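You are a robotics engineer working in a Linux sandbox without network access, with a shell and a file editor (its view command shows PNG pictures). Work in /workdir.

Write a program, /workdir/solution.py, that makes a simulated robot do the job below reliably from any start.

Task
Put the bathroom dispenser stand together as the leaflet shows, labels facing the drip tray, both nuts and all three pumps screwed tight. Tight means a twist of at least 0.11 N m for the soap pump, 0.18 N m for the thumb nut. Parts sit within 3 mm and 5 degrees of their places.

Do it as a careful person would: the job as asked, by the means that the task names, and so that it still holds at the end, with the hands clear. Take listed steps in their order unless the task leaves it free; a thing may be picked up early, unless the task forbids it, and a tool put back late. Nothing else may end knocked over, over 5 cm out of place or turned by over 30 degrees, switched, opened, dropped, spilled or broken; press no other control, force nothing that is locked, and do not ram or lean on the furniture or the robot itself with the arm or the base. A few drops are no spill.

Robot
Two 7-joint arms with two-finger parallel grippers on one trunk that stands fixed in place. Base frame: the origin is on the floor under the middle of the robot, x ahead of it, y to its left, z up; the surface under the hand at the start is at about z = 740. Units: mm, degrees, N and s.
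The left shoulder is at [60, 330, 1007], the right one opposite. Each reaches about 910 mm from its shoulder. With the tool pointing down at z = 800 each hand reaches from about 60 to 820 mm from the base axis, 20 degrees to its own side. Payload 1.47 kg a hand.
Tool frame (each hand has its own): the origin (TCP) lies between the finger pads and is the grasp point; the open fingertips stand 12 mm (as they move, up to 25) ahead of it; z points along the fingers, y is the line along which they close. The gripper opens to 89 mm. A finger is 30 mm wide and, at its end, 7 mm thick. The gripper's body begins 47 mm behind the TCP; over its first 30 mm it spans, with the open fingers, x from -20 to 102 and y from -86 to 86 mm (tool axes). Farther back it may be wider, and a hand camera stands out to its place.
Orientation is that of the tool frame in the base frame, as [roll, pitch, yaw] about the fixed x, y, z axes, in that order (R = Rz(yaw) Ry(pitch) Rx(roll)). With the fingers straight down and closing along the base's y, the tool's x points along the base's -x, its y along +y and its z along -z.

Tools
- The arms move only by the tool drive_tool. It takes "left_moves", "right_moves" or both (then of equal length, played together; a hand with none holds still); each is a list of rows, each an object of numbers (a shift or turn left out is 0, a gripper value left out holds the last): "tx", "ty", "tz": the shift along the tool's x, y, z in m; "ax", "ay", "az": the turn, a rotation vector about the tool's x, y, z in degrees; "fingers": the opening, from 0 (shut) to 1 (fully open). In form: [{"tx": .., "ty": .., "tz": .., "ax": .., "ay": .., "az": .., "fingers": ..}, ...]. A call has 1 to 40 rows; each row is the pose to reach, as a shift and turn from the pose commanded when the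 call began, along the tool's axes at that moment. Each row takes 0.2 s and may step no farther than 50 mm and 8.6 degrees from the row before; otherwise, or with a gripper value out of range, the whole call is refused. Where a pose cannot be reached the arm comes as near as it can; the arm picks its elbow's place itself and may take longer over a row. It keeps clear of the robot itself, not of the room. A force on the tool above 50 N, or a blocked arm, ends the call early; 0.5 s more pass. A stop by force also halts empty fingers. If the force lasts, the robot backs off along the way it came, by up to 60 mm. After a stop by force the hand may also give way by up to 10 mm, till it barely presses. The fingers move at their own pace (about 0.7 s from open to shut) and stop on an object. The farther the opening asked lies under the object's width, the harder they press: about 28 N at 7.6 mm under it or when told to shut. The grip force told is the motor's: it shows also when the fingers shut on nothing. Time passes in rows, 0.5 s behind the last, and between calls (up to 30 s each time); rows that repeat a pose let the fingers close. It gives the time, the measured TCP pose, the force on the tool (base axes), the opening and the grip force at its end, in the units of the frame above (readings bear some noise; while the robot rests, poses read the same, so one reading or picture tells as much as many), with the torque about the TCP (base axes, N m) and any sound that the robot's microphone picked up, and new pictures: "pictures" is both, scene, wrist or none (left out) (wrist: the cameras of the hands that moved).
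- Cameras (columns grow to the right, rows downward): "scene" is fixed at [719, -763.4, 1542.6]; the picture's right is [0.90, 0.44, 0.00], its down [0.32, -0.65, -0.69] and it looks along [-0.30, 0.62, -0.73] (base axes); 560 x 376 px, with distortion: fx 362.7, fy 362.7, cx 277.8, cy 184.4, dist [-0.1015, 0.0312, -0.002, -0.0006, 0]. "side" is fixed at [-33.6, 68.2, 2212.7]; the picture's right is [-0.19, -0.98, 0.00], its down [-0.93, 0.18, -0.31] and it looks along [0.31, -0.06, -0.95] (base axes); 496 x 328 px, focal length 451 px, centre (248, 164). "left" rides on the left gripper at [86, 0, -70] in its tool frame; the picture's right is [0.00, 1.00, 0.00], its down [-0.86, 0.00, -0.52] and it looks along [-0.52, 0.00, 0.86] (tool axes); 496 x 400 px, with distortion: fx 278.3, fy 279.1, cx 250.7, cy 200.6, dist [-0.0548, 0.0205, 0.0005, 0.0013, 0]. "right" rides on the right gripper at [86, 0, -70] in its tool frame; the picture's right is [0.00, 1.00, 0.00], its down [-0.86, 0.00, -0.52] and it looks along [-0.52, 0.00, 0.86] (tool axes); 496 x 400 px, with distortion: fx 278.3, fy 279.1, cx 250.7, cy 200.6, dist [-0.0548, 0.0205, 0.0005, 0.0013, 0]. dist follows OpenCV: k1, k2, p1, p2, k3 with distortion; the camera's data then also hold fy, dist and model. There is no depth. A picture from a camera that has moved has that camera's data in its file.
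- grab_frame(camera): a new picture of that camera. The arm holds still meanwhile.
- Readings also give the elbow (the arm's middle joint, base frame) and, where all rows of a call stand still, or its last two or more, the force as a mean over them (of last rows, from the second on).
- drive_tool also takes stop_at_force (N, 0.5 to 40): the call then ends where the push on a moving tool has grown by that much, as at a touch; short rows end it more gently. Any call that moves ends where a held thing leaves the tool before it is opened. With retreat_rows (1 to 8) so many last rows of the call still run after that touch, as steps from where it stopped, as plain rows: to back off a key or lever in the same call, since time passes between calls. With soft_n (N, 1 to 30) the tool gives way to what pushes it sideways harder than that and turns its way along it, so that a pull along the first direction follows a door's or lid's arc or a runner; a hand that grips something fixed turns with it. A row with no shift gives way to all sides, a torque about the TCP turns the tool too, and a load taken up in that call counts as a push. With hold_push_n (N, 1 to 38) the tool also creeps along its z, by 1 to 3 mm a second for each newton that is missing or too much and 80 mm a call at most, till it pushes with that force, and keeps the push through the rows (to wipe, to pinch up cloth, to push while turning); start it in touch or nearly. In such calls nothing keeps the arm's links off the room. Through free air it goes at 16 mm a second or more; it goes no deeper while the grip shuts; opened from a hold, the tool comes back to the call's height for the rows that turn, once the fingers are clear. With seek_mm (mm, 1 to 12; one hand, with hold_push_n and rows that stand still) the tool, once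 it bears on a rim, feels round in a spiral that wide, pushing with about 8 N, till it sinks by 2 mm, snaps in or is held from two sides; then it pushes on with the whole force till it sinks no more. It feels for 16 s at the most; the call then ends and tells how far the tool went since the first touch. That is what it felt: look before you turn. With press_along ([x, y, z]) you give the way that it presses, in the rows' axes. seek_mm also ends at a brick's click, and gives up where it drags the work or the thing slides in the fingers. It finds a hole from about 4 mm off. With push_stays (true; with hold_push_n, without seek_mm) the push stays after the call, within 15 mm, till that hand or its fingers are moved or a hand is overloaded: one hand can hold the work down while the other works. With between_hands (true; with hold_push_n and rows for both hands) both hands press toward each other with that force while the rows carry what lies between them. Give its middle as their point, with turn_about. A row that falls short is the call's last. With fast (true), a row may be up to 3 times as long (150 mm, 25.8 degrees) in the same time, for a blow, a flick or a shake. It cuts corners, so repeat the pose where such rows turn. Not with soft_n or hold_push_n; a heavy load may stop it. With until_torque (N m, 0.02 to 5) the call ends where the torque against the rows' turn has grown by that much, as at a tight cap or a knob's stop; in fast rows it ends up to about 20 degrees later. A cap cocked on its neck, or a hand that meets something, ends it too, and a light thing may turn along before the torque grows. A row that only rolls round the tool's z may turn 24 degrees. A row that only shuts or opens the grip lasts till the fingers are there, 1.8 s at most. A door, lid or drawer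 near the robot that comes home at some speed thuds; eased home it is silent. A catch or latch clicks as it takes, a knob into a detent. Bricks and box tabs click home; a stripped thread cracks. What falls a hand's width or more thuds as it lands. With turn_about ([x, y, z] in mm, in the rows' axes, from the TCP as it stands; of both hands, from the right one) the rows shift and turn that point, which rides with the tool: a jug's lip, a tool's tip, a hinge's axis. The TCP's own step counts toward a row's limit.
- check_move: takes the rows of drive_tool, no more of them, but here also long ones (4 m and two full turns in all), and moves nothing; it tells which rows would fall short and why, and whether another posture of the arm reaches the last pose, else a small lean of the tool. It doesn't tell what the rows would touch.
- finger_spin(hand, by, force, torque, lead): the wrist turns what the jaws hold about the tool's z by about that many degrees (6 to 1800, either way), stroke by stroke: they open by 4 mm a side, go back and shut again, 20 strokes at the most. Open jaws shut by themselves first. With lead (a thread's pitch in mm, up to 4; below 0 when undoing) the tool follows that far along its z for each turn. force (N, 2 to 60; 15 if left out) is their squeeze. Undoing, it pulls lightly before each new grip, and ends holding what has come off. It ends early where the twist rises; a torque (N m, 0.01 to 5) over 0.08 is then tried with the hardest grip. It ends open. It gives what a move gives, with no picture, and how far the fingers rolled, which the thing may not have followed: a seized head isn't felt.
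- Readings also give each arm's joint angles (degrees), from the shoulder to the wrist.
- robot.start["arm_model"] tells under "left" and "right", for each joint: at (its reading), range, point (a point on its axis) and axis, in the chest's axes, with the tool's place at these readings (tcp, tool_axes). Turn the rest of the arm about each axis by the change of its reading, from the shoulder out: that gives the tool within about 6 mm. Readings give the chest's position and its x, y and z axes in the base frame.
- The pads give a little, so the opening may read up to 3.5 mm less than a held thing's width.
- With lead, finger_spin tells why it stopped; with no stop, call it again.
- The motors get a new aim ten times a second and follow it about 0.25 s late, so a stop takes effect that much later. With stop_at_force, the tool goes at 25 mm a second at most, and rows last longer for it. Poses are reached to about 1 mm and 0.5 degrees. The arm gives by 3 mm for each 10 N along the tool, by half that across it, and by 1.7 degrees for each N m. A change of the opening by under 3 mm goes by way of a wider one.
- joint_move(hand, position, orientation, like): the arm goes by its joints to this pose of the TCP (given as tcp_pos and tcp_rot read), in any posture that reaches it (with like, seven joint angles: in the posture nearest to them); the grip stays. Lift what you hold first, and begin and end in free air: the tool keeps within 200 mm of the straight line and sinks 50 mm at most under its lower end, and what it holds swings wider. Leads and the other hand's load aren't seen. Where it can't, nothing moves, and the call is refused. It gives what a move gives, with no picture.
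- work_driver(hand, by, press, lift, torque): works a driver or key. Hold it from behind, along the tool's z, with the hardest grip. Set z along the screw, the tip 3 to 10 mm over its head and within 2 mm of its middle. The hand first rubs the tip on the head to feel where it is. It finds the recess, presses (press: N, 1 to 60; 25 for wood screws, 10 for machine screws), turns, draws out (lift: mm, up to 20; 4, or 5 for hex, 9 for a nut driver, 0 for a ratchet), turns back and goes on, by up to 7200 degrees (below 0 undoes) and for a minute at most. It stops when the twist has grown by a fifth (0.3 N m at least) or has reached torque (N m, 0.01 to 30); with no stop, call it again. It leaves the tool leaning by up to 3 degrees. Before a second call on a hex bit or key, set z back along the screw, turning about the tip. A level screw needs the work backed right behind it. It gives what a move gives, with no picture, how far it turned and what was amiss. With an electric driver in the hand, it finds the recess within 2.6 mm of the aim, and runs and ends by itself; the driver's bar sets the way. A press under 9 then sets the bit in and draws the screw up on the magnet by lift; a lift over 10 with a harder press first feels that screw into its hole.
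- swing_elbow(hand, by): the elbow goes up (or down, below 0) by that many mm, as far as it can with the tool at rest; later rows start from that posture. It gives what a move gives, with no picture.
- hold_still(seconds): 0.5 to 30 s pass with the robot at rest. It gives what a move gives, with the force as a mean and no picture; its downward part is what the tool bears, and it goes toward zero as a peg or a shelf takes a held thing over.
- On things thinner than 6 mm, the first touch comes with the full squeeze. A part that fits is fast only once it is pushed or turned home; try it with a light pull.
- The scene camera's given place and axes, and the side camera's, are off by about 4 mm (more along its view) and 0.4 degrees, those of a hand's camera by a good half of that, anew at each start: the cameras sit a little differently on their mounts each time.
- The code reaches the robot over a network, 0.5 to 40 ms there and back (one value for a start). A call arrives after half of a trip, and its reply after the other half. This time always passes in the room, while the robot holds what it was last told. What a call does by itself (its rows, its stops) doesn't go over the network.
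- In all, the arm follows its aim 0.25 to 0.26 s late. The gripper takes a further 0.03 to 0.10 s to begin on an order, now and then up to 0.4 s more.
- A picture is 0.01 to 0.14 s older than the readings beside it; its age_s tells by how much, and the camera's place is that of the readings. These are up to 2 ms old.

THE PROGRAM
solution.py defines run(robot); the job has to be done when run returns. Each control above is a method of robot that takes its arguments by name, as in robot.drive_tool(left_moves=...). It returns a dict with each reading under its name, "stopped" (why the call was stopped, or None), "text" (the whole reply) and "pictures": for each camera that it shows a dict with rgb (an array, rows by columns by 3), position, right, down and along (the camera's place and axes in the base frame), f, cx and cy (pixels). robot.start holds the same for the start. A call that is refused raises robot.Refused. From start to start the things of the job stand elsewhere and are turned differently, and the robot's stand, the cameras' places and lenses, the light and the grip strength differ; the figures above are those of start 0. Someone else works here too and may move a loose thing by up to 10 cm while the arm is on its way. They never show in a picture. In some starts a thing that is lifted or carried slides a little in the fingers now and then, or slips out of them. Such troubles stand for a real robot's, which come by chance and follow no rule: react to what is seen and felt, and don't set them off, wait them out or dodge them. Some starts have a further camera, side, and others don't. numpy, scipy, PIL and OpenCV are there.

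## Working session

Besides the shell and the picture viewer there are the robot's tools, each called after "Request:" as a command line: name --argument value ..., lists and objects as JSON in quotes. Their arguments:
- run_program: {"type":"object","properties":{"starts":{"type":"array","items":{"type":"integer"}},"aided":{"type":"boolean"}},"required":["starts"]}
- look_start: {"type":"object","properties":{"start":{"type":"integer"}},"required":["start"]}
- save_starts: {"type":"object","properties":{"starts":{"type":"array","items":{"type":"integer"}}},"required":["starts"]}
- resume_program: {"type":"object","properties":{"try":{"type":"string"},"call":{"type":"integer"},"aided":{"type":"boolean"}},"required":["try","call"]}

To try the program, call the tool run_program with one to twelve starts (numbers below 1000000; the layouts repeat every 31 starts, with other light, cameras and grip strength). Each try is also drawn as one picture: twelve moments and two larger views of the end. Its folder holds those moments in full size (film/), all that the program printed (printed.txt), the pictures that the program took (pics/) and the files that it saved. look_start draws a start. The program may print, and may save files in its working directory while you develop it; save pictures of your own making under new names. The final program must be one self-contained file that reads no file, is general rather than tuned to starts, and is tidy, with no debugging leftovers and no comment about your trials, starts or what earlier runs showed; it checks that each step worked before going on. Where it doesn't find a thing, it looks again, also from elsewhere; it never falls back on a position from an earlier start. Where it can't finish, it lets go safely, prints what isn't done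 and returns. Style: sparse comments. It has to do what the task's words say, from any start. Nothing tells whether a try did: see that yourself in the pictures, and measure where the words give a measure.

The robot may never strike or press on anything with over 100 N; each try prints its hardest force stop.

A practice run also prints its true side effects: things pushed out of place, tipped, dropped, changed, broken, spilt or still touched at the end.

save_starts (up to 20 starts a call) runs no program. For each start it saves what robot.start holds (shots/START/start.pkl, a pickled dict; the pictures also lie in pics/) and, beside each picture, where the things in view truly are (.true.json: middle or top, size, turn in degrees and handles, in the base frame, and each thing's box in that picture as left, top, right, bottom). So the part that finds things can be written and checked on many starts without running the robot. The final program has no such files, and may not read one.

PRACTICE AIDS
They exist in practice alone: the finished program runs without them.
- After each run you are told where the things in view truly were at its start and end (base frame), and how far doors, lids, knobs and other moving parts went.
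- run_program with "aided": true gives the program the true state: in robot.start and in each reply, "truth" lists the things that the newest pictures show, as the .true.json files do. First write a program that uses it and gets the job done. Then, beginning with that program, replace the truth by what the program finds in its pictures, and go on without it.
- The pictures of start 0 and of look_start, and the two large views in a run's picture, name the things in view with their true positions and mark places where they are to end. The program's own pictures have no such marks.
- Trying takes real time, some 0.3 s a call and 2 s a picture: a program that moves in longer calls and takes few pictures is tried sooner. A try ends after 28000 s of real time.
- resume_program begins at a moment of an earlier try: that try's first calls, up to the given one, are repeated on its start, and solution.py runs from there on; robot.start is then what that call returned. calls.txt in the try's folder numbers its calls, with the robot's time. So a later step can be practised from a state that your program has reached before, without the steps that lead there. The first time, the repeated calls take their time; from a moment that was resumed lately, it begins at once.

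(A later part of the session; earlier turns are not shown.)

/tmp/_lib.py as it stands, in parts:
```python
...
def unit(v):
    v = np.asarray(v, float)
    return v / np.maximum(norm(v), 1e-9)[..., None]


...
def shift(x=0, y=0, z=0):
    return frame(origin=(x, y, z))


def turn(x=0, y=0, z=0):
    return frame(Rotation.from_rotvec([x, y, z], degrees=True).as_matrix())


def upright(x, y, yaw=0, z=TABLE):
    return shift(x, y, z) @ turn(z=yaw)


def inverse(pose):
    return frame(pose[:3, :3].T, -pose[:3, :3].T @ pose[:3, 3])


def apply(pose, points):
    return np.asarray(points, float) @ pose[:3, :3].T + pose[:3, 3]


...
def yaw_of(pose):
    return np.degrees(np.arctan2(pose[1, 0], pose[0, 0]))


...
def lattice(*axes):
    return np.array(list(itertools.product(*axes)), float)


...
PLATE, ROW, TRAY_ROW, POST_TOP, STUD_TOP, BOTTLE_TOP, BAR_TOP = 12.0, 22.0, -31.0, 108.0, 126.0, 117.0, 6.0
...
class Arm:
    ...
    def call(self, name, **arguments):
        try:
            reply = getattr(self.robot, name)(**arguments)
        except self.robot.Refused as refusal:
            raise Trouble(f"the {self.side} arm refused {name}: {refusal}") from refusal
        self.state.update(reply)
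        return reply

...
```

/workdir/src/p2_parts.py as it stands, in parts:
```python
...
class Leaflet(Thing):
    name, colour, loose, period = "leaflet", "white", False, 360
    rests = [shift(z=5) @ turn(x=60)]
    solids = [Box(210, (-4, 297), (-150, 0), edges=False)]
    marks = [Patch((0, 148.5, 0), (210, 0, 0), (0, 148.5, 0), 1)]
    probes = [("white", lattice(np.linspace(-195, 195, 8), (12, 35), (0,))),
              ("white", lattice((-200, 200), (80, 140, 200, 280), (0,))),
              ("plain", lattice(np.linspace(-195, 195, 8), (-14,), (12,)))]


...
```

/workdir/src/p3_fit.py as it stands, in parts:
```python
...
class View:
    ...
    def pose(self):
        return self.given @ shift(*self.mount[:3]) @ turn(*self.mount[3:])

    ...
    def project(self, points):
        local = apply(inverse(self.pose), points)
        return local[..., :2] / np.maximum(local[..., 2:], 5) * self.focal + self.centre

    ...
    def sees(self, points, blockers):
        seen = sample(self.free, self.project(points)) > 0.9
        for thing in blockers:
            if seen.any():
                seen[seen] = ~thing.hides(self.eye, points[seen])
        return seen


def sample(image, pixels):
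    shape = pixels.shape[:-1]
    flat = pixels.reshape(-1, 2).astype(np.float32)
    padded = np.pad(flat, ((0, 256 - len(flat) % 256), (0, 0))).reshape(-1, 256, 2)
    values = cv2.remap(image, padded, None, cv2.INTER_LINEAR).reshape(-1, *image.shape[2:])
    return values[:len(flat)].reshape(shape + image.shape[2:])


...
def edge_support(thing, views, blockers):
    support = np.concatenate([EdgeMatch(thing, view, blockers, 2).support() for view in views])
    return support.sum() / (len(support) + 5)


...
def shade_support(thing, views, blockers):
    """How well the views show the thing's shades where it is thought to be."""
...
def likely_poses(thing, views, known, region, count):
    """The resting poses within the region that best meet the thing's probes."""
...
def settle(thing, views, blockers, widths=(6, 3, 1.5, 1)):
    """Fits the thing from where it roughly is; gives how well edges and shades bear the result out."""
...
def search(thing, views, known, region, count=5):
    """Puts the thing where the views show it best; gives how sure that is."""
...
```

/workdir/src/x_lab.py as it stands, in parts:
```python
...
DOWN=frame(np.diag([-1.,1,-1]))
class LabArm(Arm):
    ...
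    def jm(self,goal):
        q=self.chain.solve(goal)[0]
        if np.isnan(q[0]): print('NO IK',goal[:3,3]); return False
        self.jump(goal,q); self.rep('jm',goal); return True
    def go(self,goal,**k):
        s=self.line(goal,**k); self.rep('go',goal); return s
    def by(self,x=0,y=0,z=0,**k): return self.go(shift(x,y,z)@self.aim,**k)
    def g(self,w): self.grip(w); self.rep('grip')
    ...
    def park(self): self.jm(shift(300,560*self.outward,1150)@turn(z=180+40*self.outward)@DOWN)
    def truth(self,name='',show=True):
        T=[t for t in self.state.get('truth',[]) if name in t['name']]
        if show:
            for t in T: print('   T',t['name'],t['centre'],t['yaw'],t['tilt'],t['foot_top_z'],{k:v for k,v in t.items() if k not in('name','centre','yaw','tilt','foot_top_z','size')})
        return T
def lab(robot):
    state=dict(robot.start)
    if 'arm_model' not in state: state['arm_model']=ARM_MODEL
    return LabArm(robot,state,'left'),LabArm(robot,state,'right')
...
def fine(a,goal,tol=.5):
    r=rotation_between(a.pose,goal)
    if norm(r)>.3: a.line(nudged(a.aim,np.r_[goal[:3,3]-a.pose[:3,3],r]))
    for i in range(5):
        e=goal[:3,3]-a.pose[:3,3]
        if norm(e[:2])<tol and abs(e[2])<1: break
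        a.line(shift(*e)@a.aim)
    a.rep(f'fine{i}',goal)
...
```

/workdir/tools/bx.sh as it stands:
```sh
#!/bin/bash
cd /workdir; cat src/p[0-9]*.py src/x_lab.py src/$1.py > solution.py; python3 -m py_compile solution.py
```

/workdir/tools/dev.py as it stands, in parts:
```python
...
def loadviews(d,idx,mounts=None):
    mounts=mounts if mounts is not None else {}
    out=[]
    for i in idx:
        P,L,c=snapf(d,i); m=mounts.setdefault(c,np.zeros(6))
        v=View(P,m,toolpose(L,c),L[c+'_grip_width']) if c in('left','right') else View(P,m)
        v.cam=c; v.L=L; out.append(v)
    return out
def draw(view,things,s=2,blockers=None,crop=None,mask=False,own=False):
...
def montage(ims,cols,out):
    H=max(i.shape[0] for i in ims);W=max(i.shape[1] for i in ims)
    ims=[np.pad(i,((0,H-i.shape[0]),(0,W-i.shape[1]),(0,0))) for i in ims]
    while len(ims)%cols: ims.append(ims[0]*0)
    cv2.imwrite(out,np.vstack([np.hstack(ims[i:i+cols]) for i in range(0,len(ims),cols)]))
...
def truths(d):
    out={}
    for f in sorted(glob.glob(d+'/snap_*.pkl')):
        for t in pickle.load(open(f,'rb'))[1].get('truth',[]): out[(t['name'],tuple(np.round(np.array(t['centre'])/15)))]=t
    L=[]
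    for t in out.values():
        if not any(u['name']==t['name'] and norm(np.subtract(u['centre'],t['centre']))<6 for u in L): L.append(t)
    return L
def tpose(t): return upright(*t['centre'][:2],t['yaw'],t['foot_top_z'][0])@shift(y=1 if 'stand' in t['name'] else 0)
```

View /workdir/view/lay0.png

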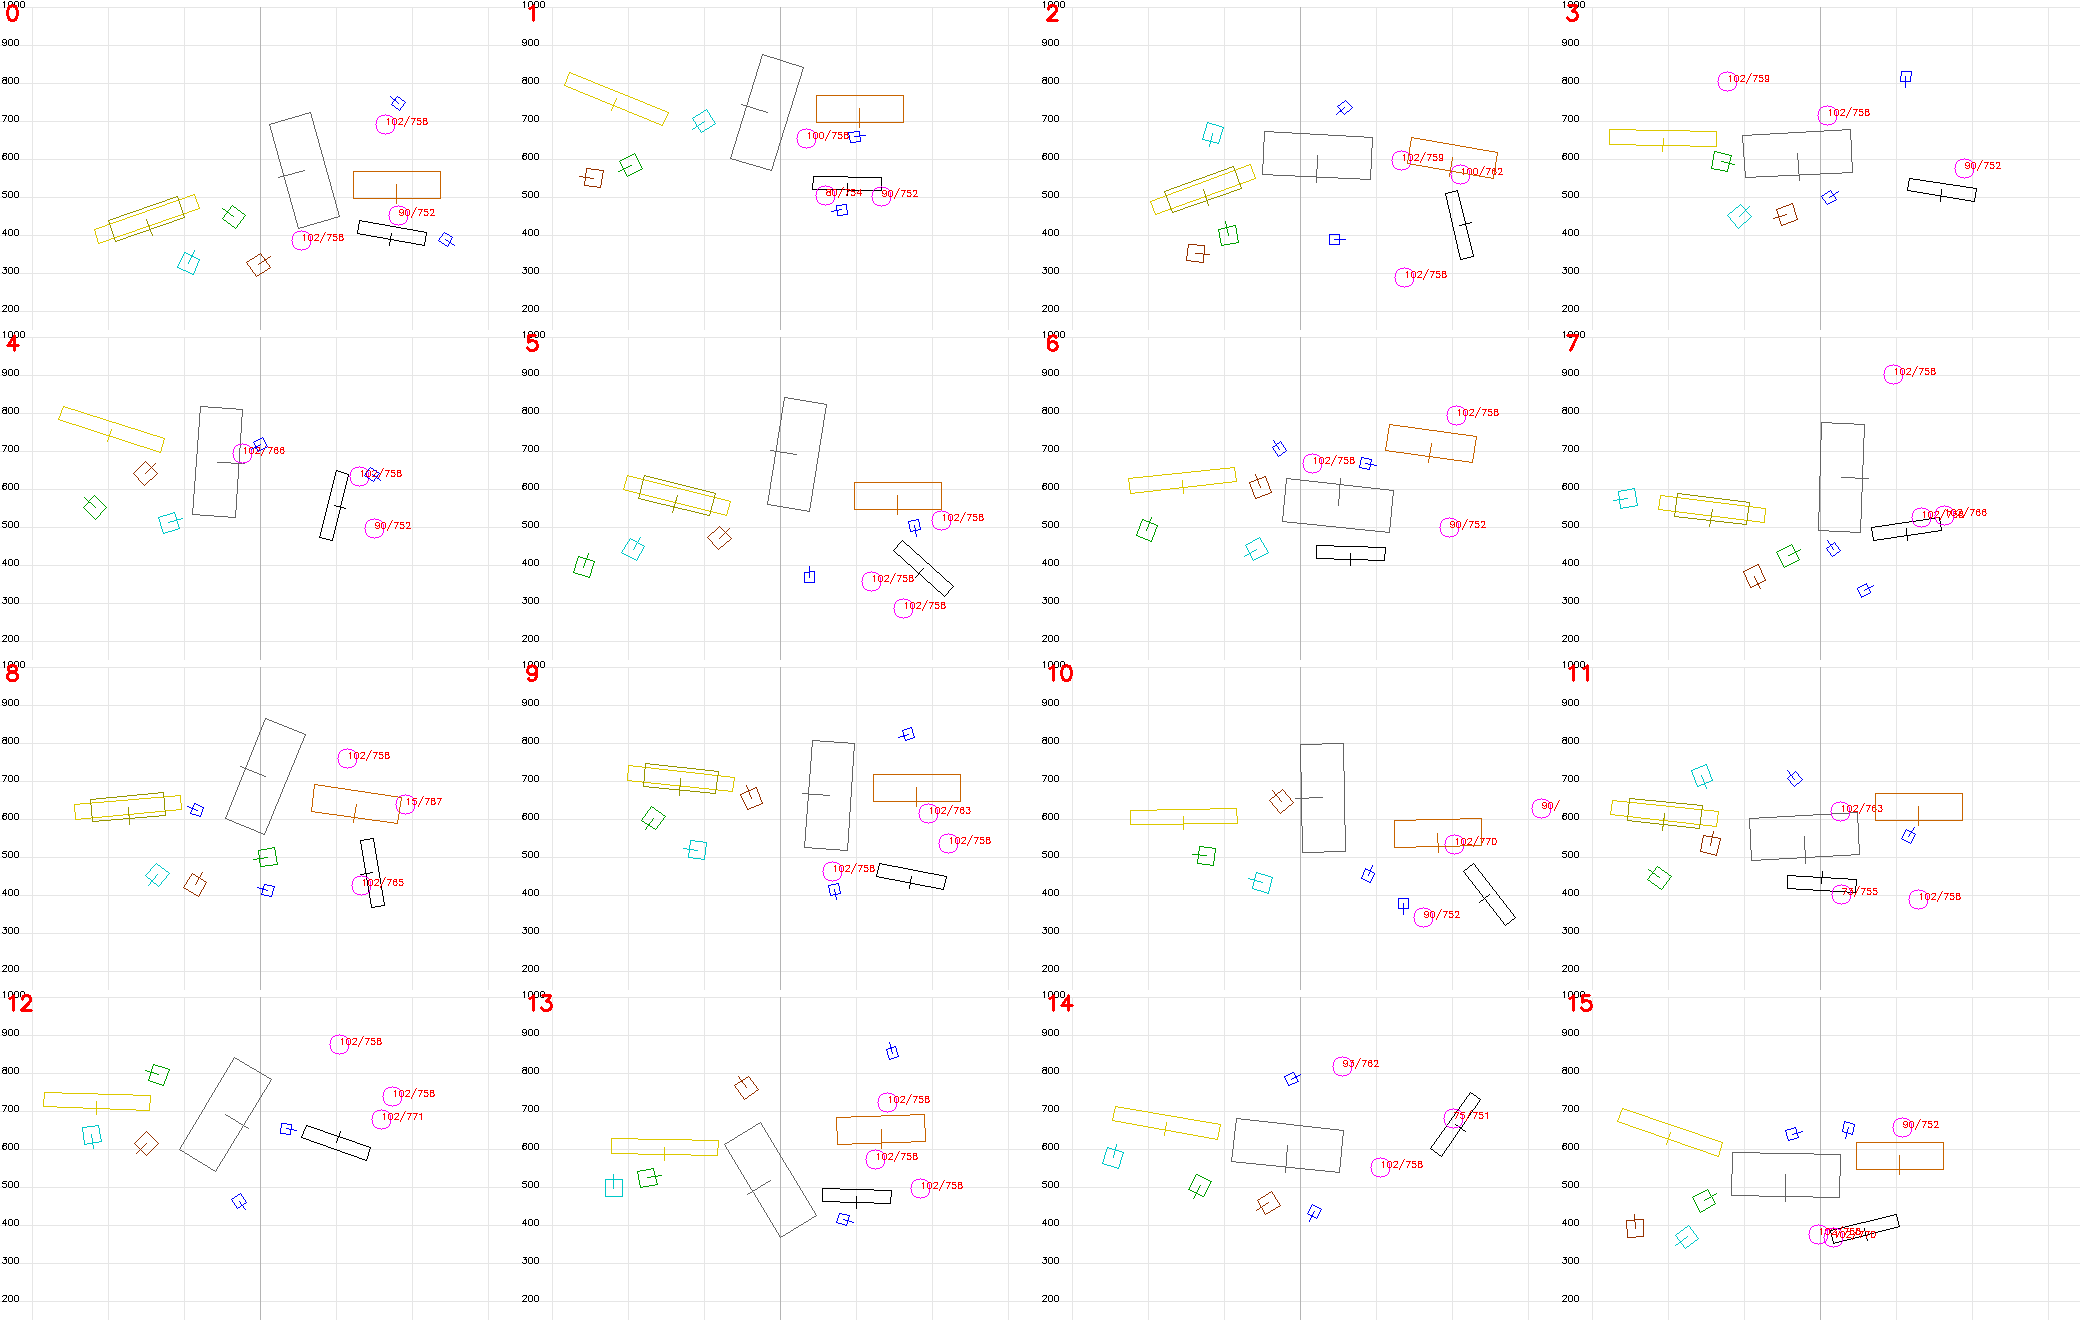

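View /workdir/view/lay1.png

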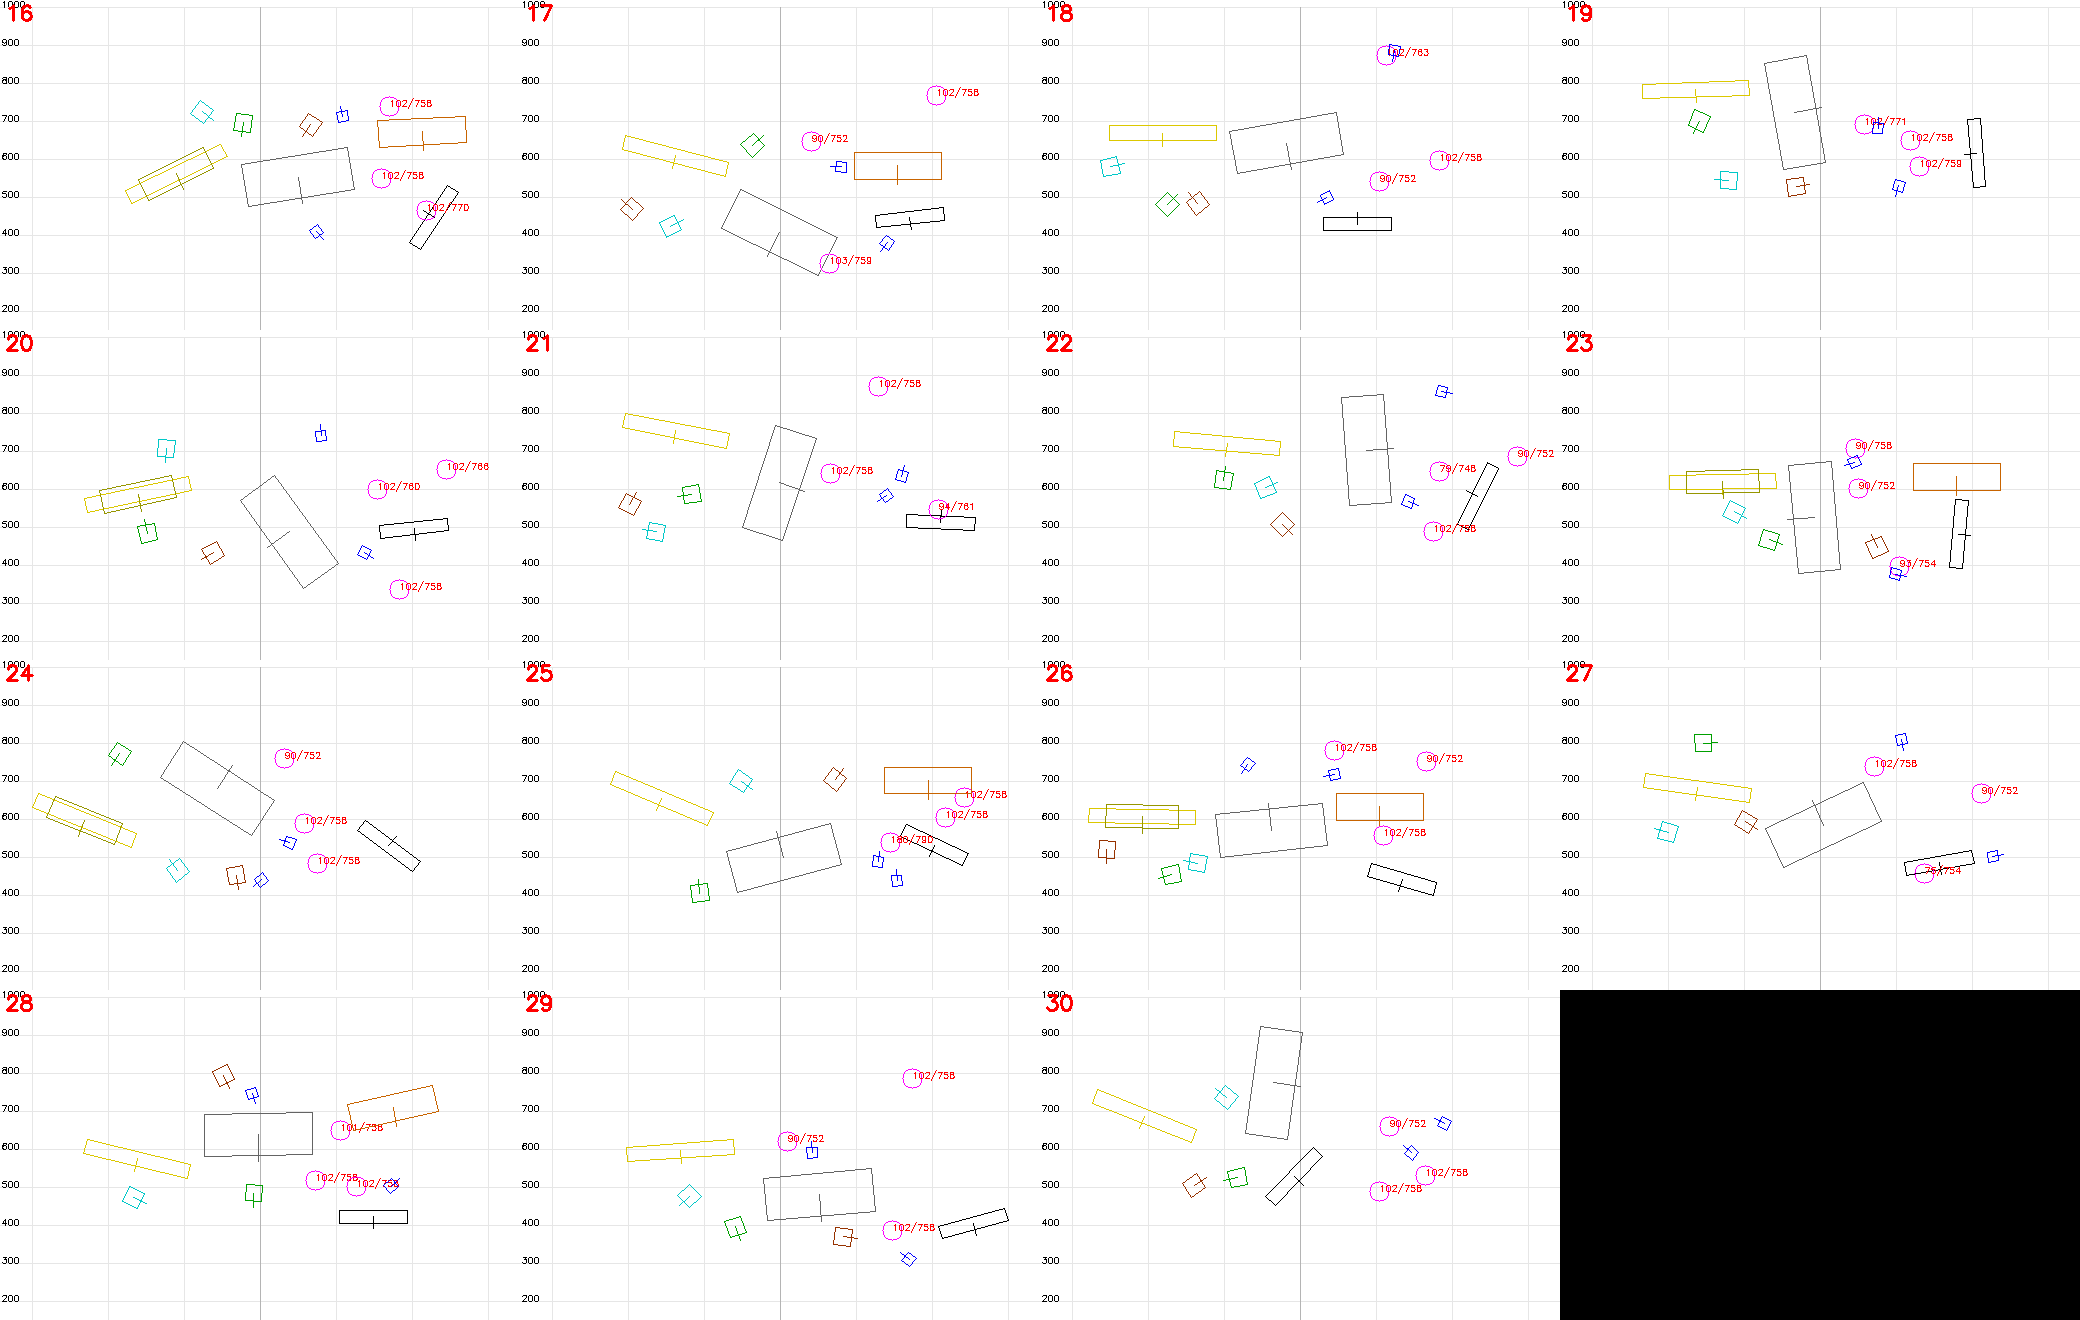

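```bash
cd /workdir; ls runs; ls runs/016_start29 | head -20; ls runs/011_start29 | head; cat > /tmp/a.py <<'E'
exec(open('/workdir/tools/dev.py').read())
for d in sorted(glob.glob('runs/018*')+glob.glob('runs/007*')):
    T=truths(d); print(d[5:],[(t['centre'],t['yaw'],t['size'],t['foot_top_z']) for t in T if 'leaf' in t['name']], sorted(set(t['name'] for t in T)-{'leaflet','soap pump','thumb nut','lock bar','drip tray','dispenser stand','shampoo bottle','conditioner bottle','body wash bottle'}))
E
python3 /tmp/a.py; cat src/e11.py src/e12.py src/e13.py
```

```text
002_start1
004_start0
006_start0
007_start1
007_start10
007_start15
007_start2
007_start4
007_start8
008_start29
009_start29
010_start29
011_start29
012_start29
013_start29
014_start29
015_start29
016_start29
017_start29
018_start1
018_start10
018_start12
018_start15
018_start18
018_start2
018_start20
018_start22
018_start25
018_start30
018_start4
018_start8
019_start30
020_start12
020_start30
calls.txt
film
film.png
pics
printed.txt
snap_000_right.pkl
solution.py
calls.txt
film
film.png
pics
printed.txt
snap_000_left.pkl
snap_001_left.pkl
snap_002_left.pkl
snap_003_left.pkl
snap_004_right.pkl
007_start1 [([1034.0, 373.0, 873.0], -89.0, [420.0, 193.0, 265.0], [740.0, 1005.0])] ['bar rest', 'pump holder']
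007_start10 [([879.0, 238.0, 873.0], -87.0, [420.0, 193.0, 265.0], [740.0, 1005.0])] ['bar rest', 'pump holder']
007_start15 [([852.0, 325.0, 873.0], -93.0, [420.0, 193.0, 265.0], [740.0, 1005.0])] ['bar rest', 'pump holder']
007_start2 [([841.0, 242.0, 873.0], -82.0, [420.0, 193.0, 265.0], [740.0, 1005.0])] ['bar rest', 'pump holder']
007_start4 [([990.0, 396.0, 873.0], -103.0, [420.0, 193.0, 265.0], [740.0, 1005.0])] ['bar rest', 'pump holder']
007_start8 [([806.0, 456.0, 873.0], -90.0, [420.0, 193.0, 265.0], [740.0, 1005.0])] ['bar rest', 'pump holder']
018_start1 [([1034.0, 373.0, 873.0], -89.0, [420.0, 193.0, 265.0], [740.0, 1005.0])] ['bar rest', 'pump holder']
018_start10 [([879.0, 238.0, 873.0], -87.0, [420.0, 193.0, 265.0], [740.0, 1005.0])] ['bar rest', 'pump holder']
018_start12 [([972.0, 374.0, 873.0], -88.0, [420.0, 193.0, 265.0], [740.0, 1005.0])] ['bar rest', 'pump holder']
018_start15 [([852.0, 325.0, 873.0], -93.0, [420.0, 193.0, 265.0], [740.0, 1005.0])] ['bar rest', 'pump holder']
018_start18 [([859.0, 366.0, 873.0], -91.0, [420.0, 193.0, 265.0], [740.0, 1005.0])] ['bar rest', 'pump holder']
018_start2 [([841.0, 242.0, 873.0], -82.0, [420.0, 193.0, 265.0], [740.0, 1005.0])] ['bar rest', 'pump holder']
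018_start20 [([864.0, 177.0, 873.0], -96.0, [420.0, 193.0, 265.0], [740.0, 1005.0])] ['bar rest', 'pump holder']
018_start22 [([939.0, 218.0, 873.0], -97.0, [420.0, 193.0, 265.0], [740.0, 1005.0])] ['bar rest', 'pump holder']
018_start25 [([923.0, 179.0, 873.0], -95.0, [420.0, 193.0, 265.0], [740.0, 1005.0])] ['bar rest', 'pump holder']
018_start30 [([995.0, 411.0, 873.0], -83.0, [420.0, 193.0, 265.0], [740.0, 1005.0])] ['bar rest', 'pump holder']
018_start4 [([990.0, 396.0, 873.0], -103.0, [420.0, 193.0, 265.0], [740.0, 1005.0])] ['bar rest', 'pump holder']
018_start8 [([806.0, 456.0, 873.0], -90.0, [420.0, 193.0, 265.0], [740.0, 1005.0])] ['bar rest', 'pump holder']
def run(robot):
    L,R=lab(robot)
    def tr():
        R.call('grab_frame',camera='right'); T=[t for t in R.truth('',False) if abs(t['centre'][1]+171)<30]
        return [(t['yaw'],t['tilt'],t['foot_top_z'][0]) for t in T]
    a=R.pose
    def step(d,pic=False):
        R.follow([R.aim@turn(z=d)]*4)
        extra=[l for l in R.last['text'].split('\n') if l and not l.startswith(('time_s','left_','right_','chest','stops so'))]
        print(round(-rotation_between(a,R.pose)[2],1),round(-rotation_between(a,R.aim)[2],1),R.state['right_torque'],R.reading('ft_force'),tr() if pic else '',extra)
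        return R.state['right_torque'][2]
    step(15); step(15,True)
    print(R.last.keys())
    for i in range(20):
        t=step(1.5,i%3==0)
        if t>.2: break
    print(R.last['text'])
    R.g(46); R.g(0)
    for i in range(8): step(-1,i==7)
    for i in range(25):
        t=step(3,i%4==0)
    R.g(46)
def run(robot):
    L,R=lab(robot); LabArm.quiet=True
    import builtins; pr=builtins.print
    for c in('scene','side'):
        if c in robot.start['pictures']: pickle.dump((robot.start['pictures'][c],{k:v for k,v in L.state.items() if k!='pictures'}),open(f'snap_{20+(c=="side"):03d}_{c}.pkl','wb'))
    globals()['print']=lambda *a,**k: pr(*a,**k) if a[0]!='snap' else None
    L.call('drive_tool',left_moves=[{'fingers':0}],right_moves=[{'fingers':0}])
    L.park(); H=None
    for a in (R,L):
        for cx,cy in((440,130),(700,130),(700,430),(440,440)):
            a.view([cx,cy*a.outward,740],425,180,90)
            H=(a.truth('holder',False) or [H])[0]
        a.park()
    L.snap('scene')
    c=np.array(H['centre'])-[0,0,20]
    for yaw,el,d in((35,45,300),(-35,45,300),(150,62,280),(210,62,280)):
        try: R.view(c,d,yaw+H['yaw']+90,el)
        except Trouble as e: pr(e)
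def run(robot):
    L,R=lab(robot); R.quiet=True; R.park(); a=L
    def st():
        a.call('grab_frame',camera='scene'); t=a.truth('dispenser',False)[0]; return t,upright(*t['centre'][:2],t['yaw'])@shift(y=1)
    def tr():
        t,S=st(); G=inverse(S)@a.pose
        print('stand',t['centre'],t['yaw'],t['tilt'],'G',G[:3,3],round(yaw_of(G),1))
    S=st()[1]; far=S[0,3]>750
    T=S@shift(-70*far,ROW,16+finger_reach(53))@turn(z=0 if far else 180)@DOWN
    a.quiet=True; a.g(68); a.jm(shift(z=110)@T); a.go(shift(z=10)@T,stop_at_force=10); fine(a,T); a.quiet=False; a.g(0); tr()
    a.by(x=-30,step=8,opening=0); tr()
    sg=1 if far else 1
    for k in range(3):
        a.go(nudged(a.aim,np.r_[0,0,0,0,0,-10*sg]),step=2,opening=0); tr()
    for k in range(1): a.by(y=-30,step=8,opening=0); tr()
    for k in range(3):
        a.go(nudged(a.aim,np.r_[0,0,0,0,0,10*sg]),step=4,opening=0); tr()
    a.g(68); tr(); a.by(z=110)
```

```bash
cd /workdir; grep -A12 '^22 ' view/ov.txt | grep -E 'stand|nut'; cat > src/e14.py <<'E'
def run(robot):
    L,R=lab(robot); L.quiet=True; L.park(); a=R
    def st():
        a.call('grab_frame',camera='scene'); t=a.truth('dispenser',False)[0]; return t,upright(*t['centre'][:2],t['yaw'])@shift(y=1)
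    def tr():
        t,S=st(); G=inverse(S)@a.pose
        print('stand',t['centre'],t['yaw'],t['tilt'],'G',G[:3,3],round(yaw_of(G),1))
    S=st()[1]
    T=S@shift(70,ROW,17+25)@turn(z=0)@DOWN
    a.quiet=True; a.g(0); a.jm(shift(z=130)@T); a.go(shift(z=25)@T,stop_at_force=10); fine(a,shift(z=25)@T); a.go(T,stop_at_force=8); a.quiet=False; tr()
    a.by(x=-60,step=8); tr()
    a.by(x=-60,step=8); tr()
    a.by(y=-60,step=8); tr()
    a.by(y=5,step=8); tr()
    a.by(y=40,x=-30,step=8); tr()
    a.by(y=-6,x=4,step=8); tr()
    a.by(z=130); tr(); a.park()
E
tools/bx.sh e14
```

```text
    dispenser stand [702.0, -175.0, 803.0] [284.0, 112.0, 126.0] 4.0 0 [740.0, 866.0]
    thumb nut [567.0, -285.0, 749.0] [27.0, 27.0, 18.0] -20.0 0 [740.0, 758.0]
    thumb nut [857.0, -373.0, 749.0] [27.0, 27.0, 18.0] -14.0 0 [740.0, 758.0]
```

Request:
run_program --starts '[22]' --aided true

```text
start 22: the program ran to its end; ended at 49 s after 27 calls; force stops 0; side effects: none; picture: runs/021_start22/film.png
truly, at the start (base frame, mm): dispenser stand middle [702.0, -175.0, 803.0], turned 4.0 degrees; shampoo bottle middle [623.0, 201.0, 798.0], turned 81.0 degrees; conditioner bottle middle [603.0, 92.0, 798.0], turned 23.0 degrees; body wash bottle middle [506.0, 46.0, 798.0], turned -45.0 degrees; lock bar middle [719.0, 192.0, 757.0], turned -95.0 degrees; drip tray middle [581.0, -468.0, 748.0], turned 154.0 degrees; soap pump middle [646.0, -368.0, 748.0], turned 122.0 degrees; soap pump middle [488.0, -352.0, 758.0], turned 92.0 degrees; soap pump middle [686.0, -572.0, 752.0], turned 98.0 degrees; thumb nut middle [857.0, -373.0, 749.0], turned -14.0 degrees; thumb nut middle [567.0, -285.0, 749.0], turned -20.0 degrees
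truly, at the end (base frame, mm): dispenser stand middle [669.0, -171.0, 803.0], turned 7.0 degrees; shampoo bottle middle [623.0, 201.0, 798.0], turned 81.0 degrees; conditioner bottle middle [603.0, 92.0, 798.0], turned 23.0 degrees; body wash bottle middle [506.0, 46.0, 798.0], turned -45.0 degrees; lock bar middle [719.0, 192.0, 757.0], turned -95.0 degrees; drip tray middle [581.0, -468.0, 748.0], turned 154.0 degrees; soap pump middle [646.0, -368.0, 748.0], turned 122.0 degrees; soap pump middle [488.0, -352.0, 758.0], turned 92.0 degrees; soap pump middle [686.0, -572.0, 752.0], turned 98.0 degrees; thumb nut middle [857.0, -373.0, 749.0], turned -14.0 degrees; thumb nut middle [567.0, -285.0, 749.0], turned -20.0 degrees
NO IK [ 770.2 -147.2  912. ]
stand [702.0, -175.0, 803.0] 4.0 0 G [-29.3  -4.9  84. ] 179.9
35.3 r go [ 613.3 -181.8  823.2] err [-96.9 -34.6  41.2] [ 0.6 -1.7 -0.2] q[ 137  -83  -87   98  -84   91 -128] F[ 0.1 -0.5 -0.4] T[0.02, 0.04, 0.03] w0.0 g17.4 
stand [702.0, -175.0, 803.0] 4.0 0 G [-89.   -1.6  83.2] 179.8
37.5 r go [ 560.6 -184.6  825.6] err [-89.6 -37.4  43.6] [ 1.1 -1.  -1.4] q[ 130  -84  -84  111  -83   92 -121] F[18.1 -0.7  5. ] T[0.18, 0.72, -0.38] w0.0 g17.4 
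stand [673.0, -171.0, 803.0] 6.0 0 G [-113.2   -2.8   85.6] 176.6
39.6 r go [ 551.4 -240.7  820.2] err [-98.8 -33.5  38.2] [ 0.7 -1.6 -0.1] q[ 121  -85  -84  116  -84   92 -127] F[ 0.   0.7 -0.4] T[-0.01, -0.01, -0.01] w0.0 g17.2 
stand [669.0, -171.0, 803.0] 7.0 0 G [-125.2  -55.8   80.2] 176.9
40.4 r go [ 551.9 -237.3  820.4] err [-98.3 -35.1  38.4] [ 0.6 -1.6 -0.2] q[ 121  -85  -84  116  -84   91 -126] F[-1.   0.7 -0.5] T[-0.02, 0.01, 0.02] w0.0 g16.8 
stand [669.0, -171.0, 803.0] 7.0 0 G [-124.3  -52.5   80.4] 176.8
42.4 r go [ 521.  -196.6  819.1] err [-99.2 -34.4  37.1] [ 0.6 -1.6 -0.1] q[ 124  -85  -84  120  -84   91 -119] F[0.9 0.6 0. ] T[-0.01, 0.0, 0.01] w0.0 g16.7 
stand [669.0, -171.0, 803.0] 7.0 0 G [-150.    -8.4   79.1] 176.9
43.1 r go [ 526.3 -201.8  819.1] err [-97.9 -33.6  37.1] [ 0.7 -1.6 -0.2] q[ 123  -85  -84  120  -84   91 -120] F[0.4 0.  0.4] T[-0.01, -0.04, 0.02] w0.0 g17.4 
stand [669.0, -171.0, 803.0] 7.0 0 G [-145.4  -14.2   79.1] 176.8
44.7 r go [ 520.5 -205.8  951.2] err [-103.7  -37.6   39.2] [ 0.7 -1.6 -0.2] q[ 125  -76  -70  112  -70  101 -122] F[-0.2 -0.5 -0.1] T[-0.02, 0.0, -0.02] w0.0 g17.4 
stand [669.0, -171.0, 803.0] 7.0 0 G [-151.6  -17.4  211.2] 176.8
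48.7 r jm [ 300.  -560.4 1149.9] err [ 0.  -0.4 -0.1] [ 0.2 -0.1  0.1] q[-42 -26  -1 111   0  94  -3] F[ 0.8 -0.9 -0.8] T[0.03, 0.0, 0.02] w0.0 g17.2
```

```bash
cd /workdir; sed -i 's/T=S@shift(70,ROW,17+25)@turn(z=0)@DOWN/T=S@shift(-70,ROW,17+25)@turn(z=180)@DOWN/' src/e14.py; tools/bx.sh e14
```

```text
(no output)
```

Request:
run_program --starts '[22]' --aided true

```text
start 22: the program ran to its end; ended at 30 s after 24 calls; force stops 0; side effects: none; picture: runs/022_start22/film.png
truly, at the start (base frame, mm): dispenser stand middle [702.0, -175.0, 803.0], turned 4.0 degrees; shampoo bottle middle [623.0, 201.0, 798.0], turned 81.0 degrees; conditioner bottle middle [603.0, 92.0, 798.0], turned 23.0 degrees; body wash bottle middle [506.0, 46.0, 798.0], turned -45.0 degrees; lock bar middle [719.0, 192.0, 757.0], turned -95.0 degrees; drip tray middle [581.0, -468.0, 748.0], turned 154.0 degrees; soap pump middle [646.0, -368.0, 748.0], turned 122.0 degrees; soap pump middle [488.0, -352.0, 758.0], turned 92.0 degrees; soap pump middle [686.0, -572.0, 752.0], turned 98.0 degrees; thumb nut middle [857.0, -373.0, 749.0], turned -14.0 degrees; thumb nut middle [567.0, -285.0, 749.0], turned -20.0 degrees
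truly, at the end (base frame, mm): dispenser stand middle [574.0, -189.0, 803.0], turned 13.0 degrees; shampoo bottle middle [623.0, 201.0, 798.0], turned 81.0 degrees; conditioner bottle middle [603.0, 92.0, 798.0], turned 23.0 degrees; body wash bottle middle [506.0, 46.0, 798.0], turned -45.0 degrees; lock bar middle [719.0, 192.0, 757.0], turned -95.0 degrees; drip tray middle [581.0, -468.0, 748.0], turned 154.0 degrees; soap pump middle [646.0, -368.0, 748.0], turned 122.0 degrees; soap pump middle [488.0, -352.0, 758.0], turned 92.0 degrees; soap pump middle [686.0, -572.0, 752.0], turned 98.0 degrees; thumb nut middle [857.0, -373.0, 749.0], turned -14.0 degrees; thumb nut middle [567.0, -285.0, 749.0], turned -20.0 degrees
stand [702.0, -175.0, 803.0] 4.0 0 G [-68.8  23.2  44.9] 0.1
19.0 r go [ 582.8 -158.6  791.6] err [11.1 -2.9  6.7] [ 0.3 -2.3 -0.1] q[ 18  27   0 112  -1  39  15] F[19.8  2.  -1.3] T[0.11, -0.33, 0.13] w0.0 g16.7 
stand [664.0, -175.0, 803.0] 6.0 0 G [-79.   23.8  51.6] -2.0
21.1 r go [ 522.  -158.1  792.2] err [10.3 -2.4  7.3] [ 0.4 -2.2 -0.2] q[ 20  19   1 125  -1  34  17] F[19.5  0.1  2.7] T[0.06, -0.38, 0.14] w0.0 g17.5 
stand [604.0, -174.0, 803.0] 9.0 0 G [-78.5  27.5  52.2] -5.1
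23.3 r go [ 513.6 -203.8  790.6] err [ 1.9 11.9  5.7] [ 1.1 -1.2  1.4] q[ 15  16   1 130   1  33   9] F[ 6.1 17.3  3.6] T[0.34, -0.12, 0.25] w0.0 g16.7 
stand [591.0, -191.0, 803.0] 14.0 0 G [-78.2   5.3  50.6] -8.5
24.0 r go [ 513.6 -203.5  790.6] err [1.9 7.2 5.7] [ 0.7 -1.1  0.9] q[ 15  16   0 129   1  33  10] F[ 4.7 10.4  5.7] T[0.21, -0.22, 0.21] w0.0 g17.1 
stand [591.0, -191.0, 803.0] 14.0 0 G [-78.1   5.6  50.6] -9.0
26.0 r go [ 492.9 -175.   791.2] err [11.2 -4.3  6.3] [ 0.  -1.9 -0.2] q[ 19  14   1 132  -1  32  17] F[17.7 -4.2  1.1] T[-0.14, -0.39, 0.19] w0.0 g17.7 
stand [576.0, -189.0, 803.0] 13.0 0 G [-77.8  31.3  51.2] -9.1
26.8 r go [ 493.2 -175.   791. ] err [7.5 1.7 6.1] [ 0.3 -1.3  0.1] q[ 19  14   1 132  -1  32  16] F[10.4  3.5  5.1] T[0.01, -0.12, -0.03] w0.0 g17.2 
stand [576.0, -189.0, 803.0] 13.0 0 G [-77.5  31.3  51. ] -8.8
28.3 r go [ 482.6 -176.1  913.7] err [-3.1  0.6 -1.2] [ 0.  -0.1 -0.1] q[ 18   0   2 126   0  54  16] F[-0.8  0.2  0.2] T[0.03, -0.02, 0.01] w0.0 g17.2 
stand [574.0, -189.0, 803.0] 13.0 0 G [-86.2  32.1 173.7] -9.0
30.4 r jm [ 299.3 -560.1 1150.3] err [-0.7 -0.1  0.3] [0.1 0.  0.1] q[-42 -26  -1 111   0  94  -3] F[ 1.  -0.5 -0.2] T[0.0, -0.03, 0.0] w0.0 g17.5
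```

```bash
cd /workdir; cat > /tmp/a.py <<'E'
exec(open('/workdir/tools/dev.py').read())
ims=[]
for d in ['runs/018_start2','runs/018_start15']:
    V=loadviews(d,range(9)); T=truths(d)
    u=[t for t in T if t['name']=='leaflet'][0]
    t=Leaflet(); t.pose=upright(*u['centre'][:2],u['yaw'])@shift(y=-94)@t.rests[0]
    print(edge_support(t,V,[]),shade_support(t,V,[]),settle(t,V,[]))
    print([ (p[:2,3].round(),round(yaw_of(p))) for p in likely_poses(t,V,[],((230,1050),(-700,700)),5)], t.pose[:3,3],yaw_of(t.pose))
    for i in (4,5,6,8): ims.append(draw(V[i],[t],s=1))
montage(ims,4,'view/a.png')
E
python3 /tmp/a.py
```

```text
0.5658170320119256 0.85576195 0.62967117509029
[(array([ 455., -615.]), -10), (array([1045., -355.]), -75), (array([1045., -510.]), 50), (array([1045., -315.]), -70), (array([1045., -400.]), -75)] [748.55 227.09 745.  ] -82.04772050094891
0.4238400474409999 0.74285287 0.5261821864654922
[(array([1040., -275.]), -75), (array([1040., -235.]), -75), (array([1040., -215.]), -75), (array([1010., -300.]), -90), (array([1010., -255.]), -90)] [757.64 330.21 745.  ] -92.26270846132486
```

View /workdir/view/a.png

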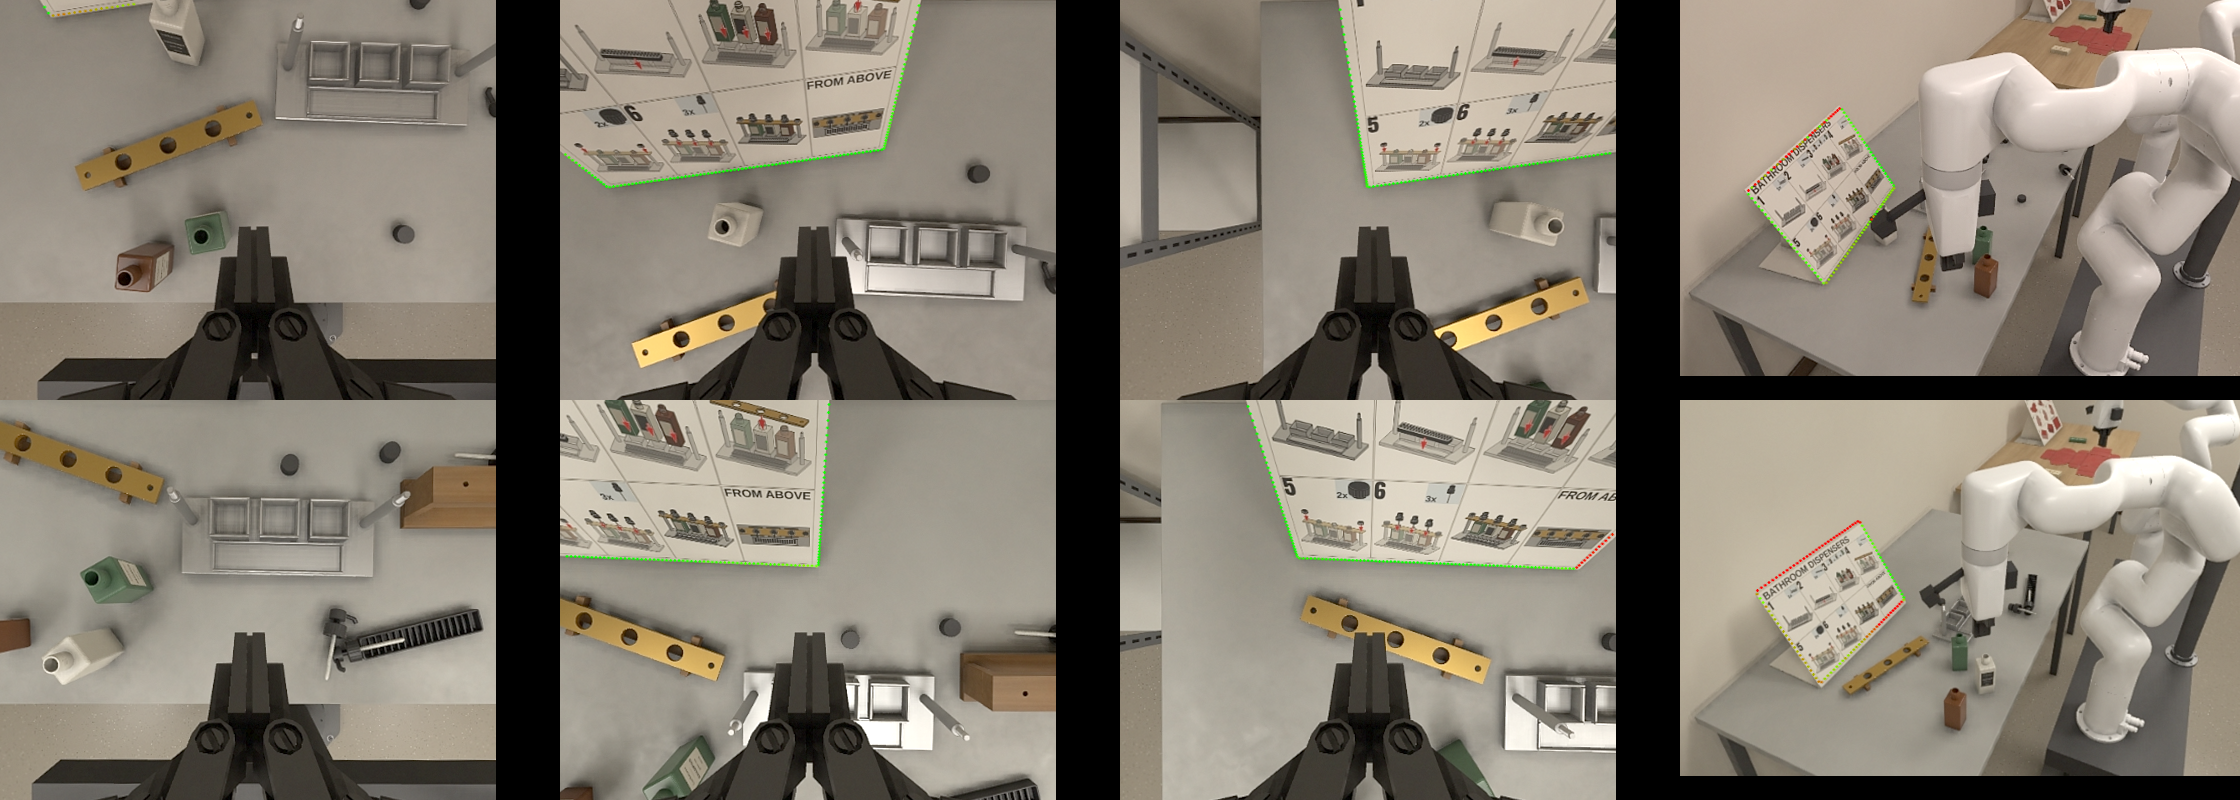

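```bash
cd /workdir; python3 - <<'E'
s=open('src/p2_parts.py').read()
s=s.replace('''              ("plain", lattice(np.linspace(-195, 195, 8), (-14,), (12,)))]''','''              ("steel", lattice((-150, -50, 50, 150), (50, 65, 165, 180), (0,))),
              ("plain", lattice(np.linspace(-195, 195, 8), (-14,), (12,)))]''')
open('src/p2_parts.py','w').write(s)
E
cat > /tmp/a.py <<'E'
exec(open('/workdir/tools/dev.py').read())
rows=[]
for d in sorted(glob.glob('runs/018*')):
    V=loadviews(d,range(9)); T=truths(d)
    u=[t for t in T if t['name']=='leaflet'][0]
    t=Leaflet(); s=search(t,V,[],((500,1000),(-700,700))); print(d[-2:],round(s,2),(apply(t.pose@inverse(t.rests[0]),[0,94,133])-u['centre']).round(),end='; ')
    for u in T:
        if 'bottle' in u['name']:
            P=tpose(u); best=max(V[:8],key=lambda v:-unit(v.eye-P[:3,3])@P[:3,1]*v.sees(apply(P,[[0,-22,10],[0,-22,90]]),()).all())
            X,Z=np.meshgrid(np.arange(-25,25,.5),np.arange(100,-5,-.5))
            im=sample(best.rgb,best.project(apply(P,np.dstack([X,0*X-21.7,Z]))))
            im=np.clip(im[...,::-1]*1.3,0,255).astype(np.uint8); im[::20,:6]=(0,0,255); im[:6,10::20]=(0,0,255)
            rows.append(im)
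montage(rows,18,'view/a.png')
E
python3 /tmp/a.py
```

```text
t1 0.72 [ 2. -0.  0.]; 10 0.67 [-4.  3.  0.]; 12 0.6 [ 0. -1.  0.]; 15 0.5 [-0.  1.  0.]; 18 0.64 [-3.  0.  0.]; t2 0.61 [ 1. -2.  0.]; 20 0.59 [-1.  2.  0.]; 22 0.57 [0. 0. 0.]; 25 0.72 [-2. -0.  0.]; 30 0.69 [2. 2. 0.]; t4 0.46 [1. 4. 0.]; t8 0.64 [-2.  1.  0.]; 
```

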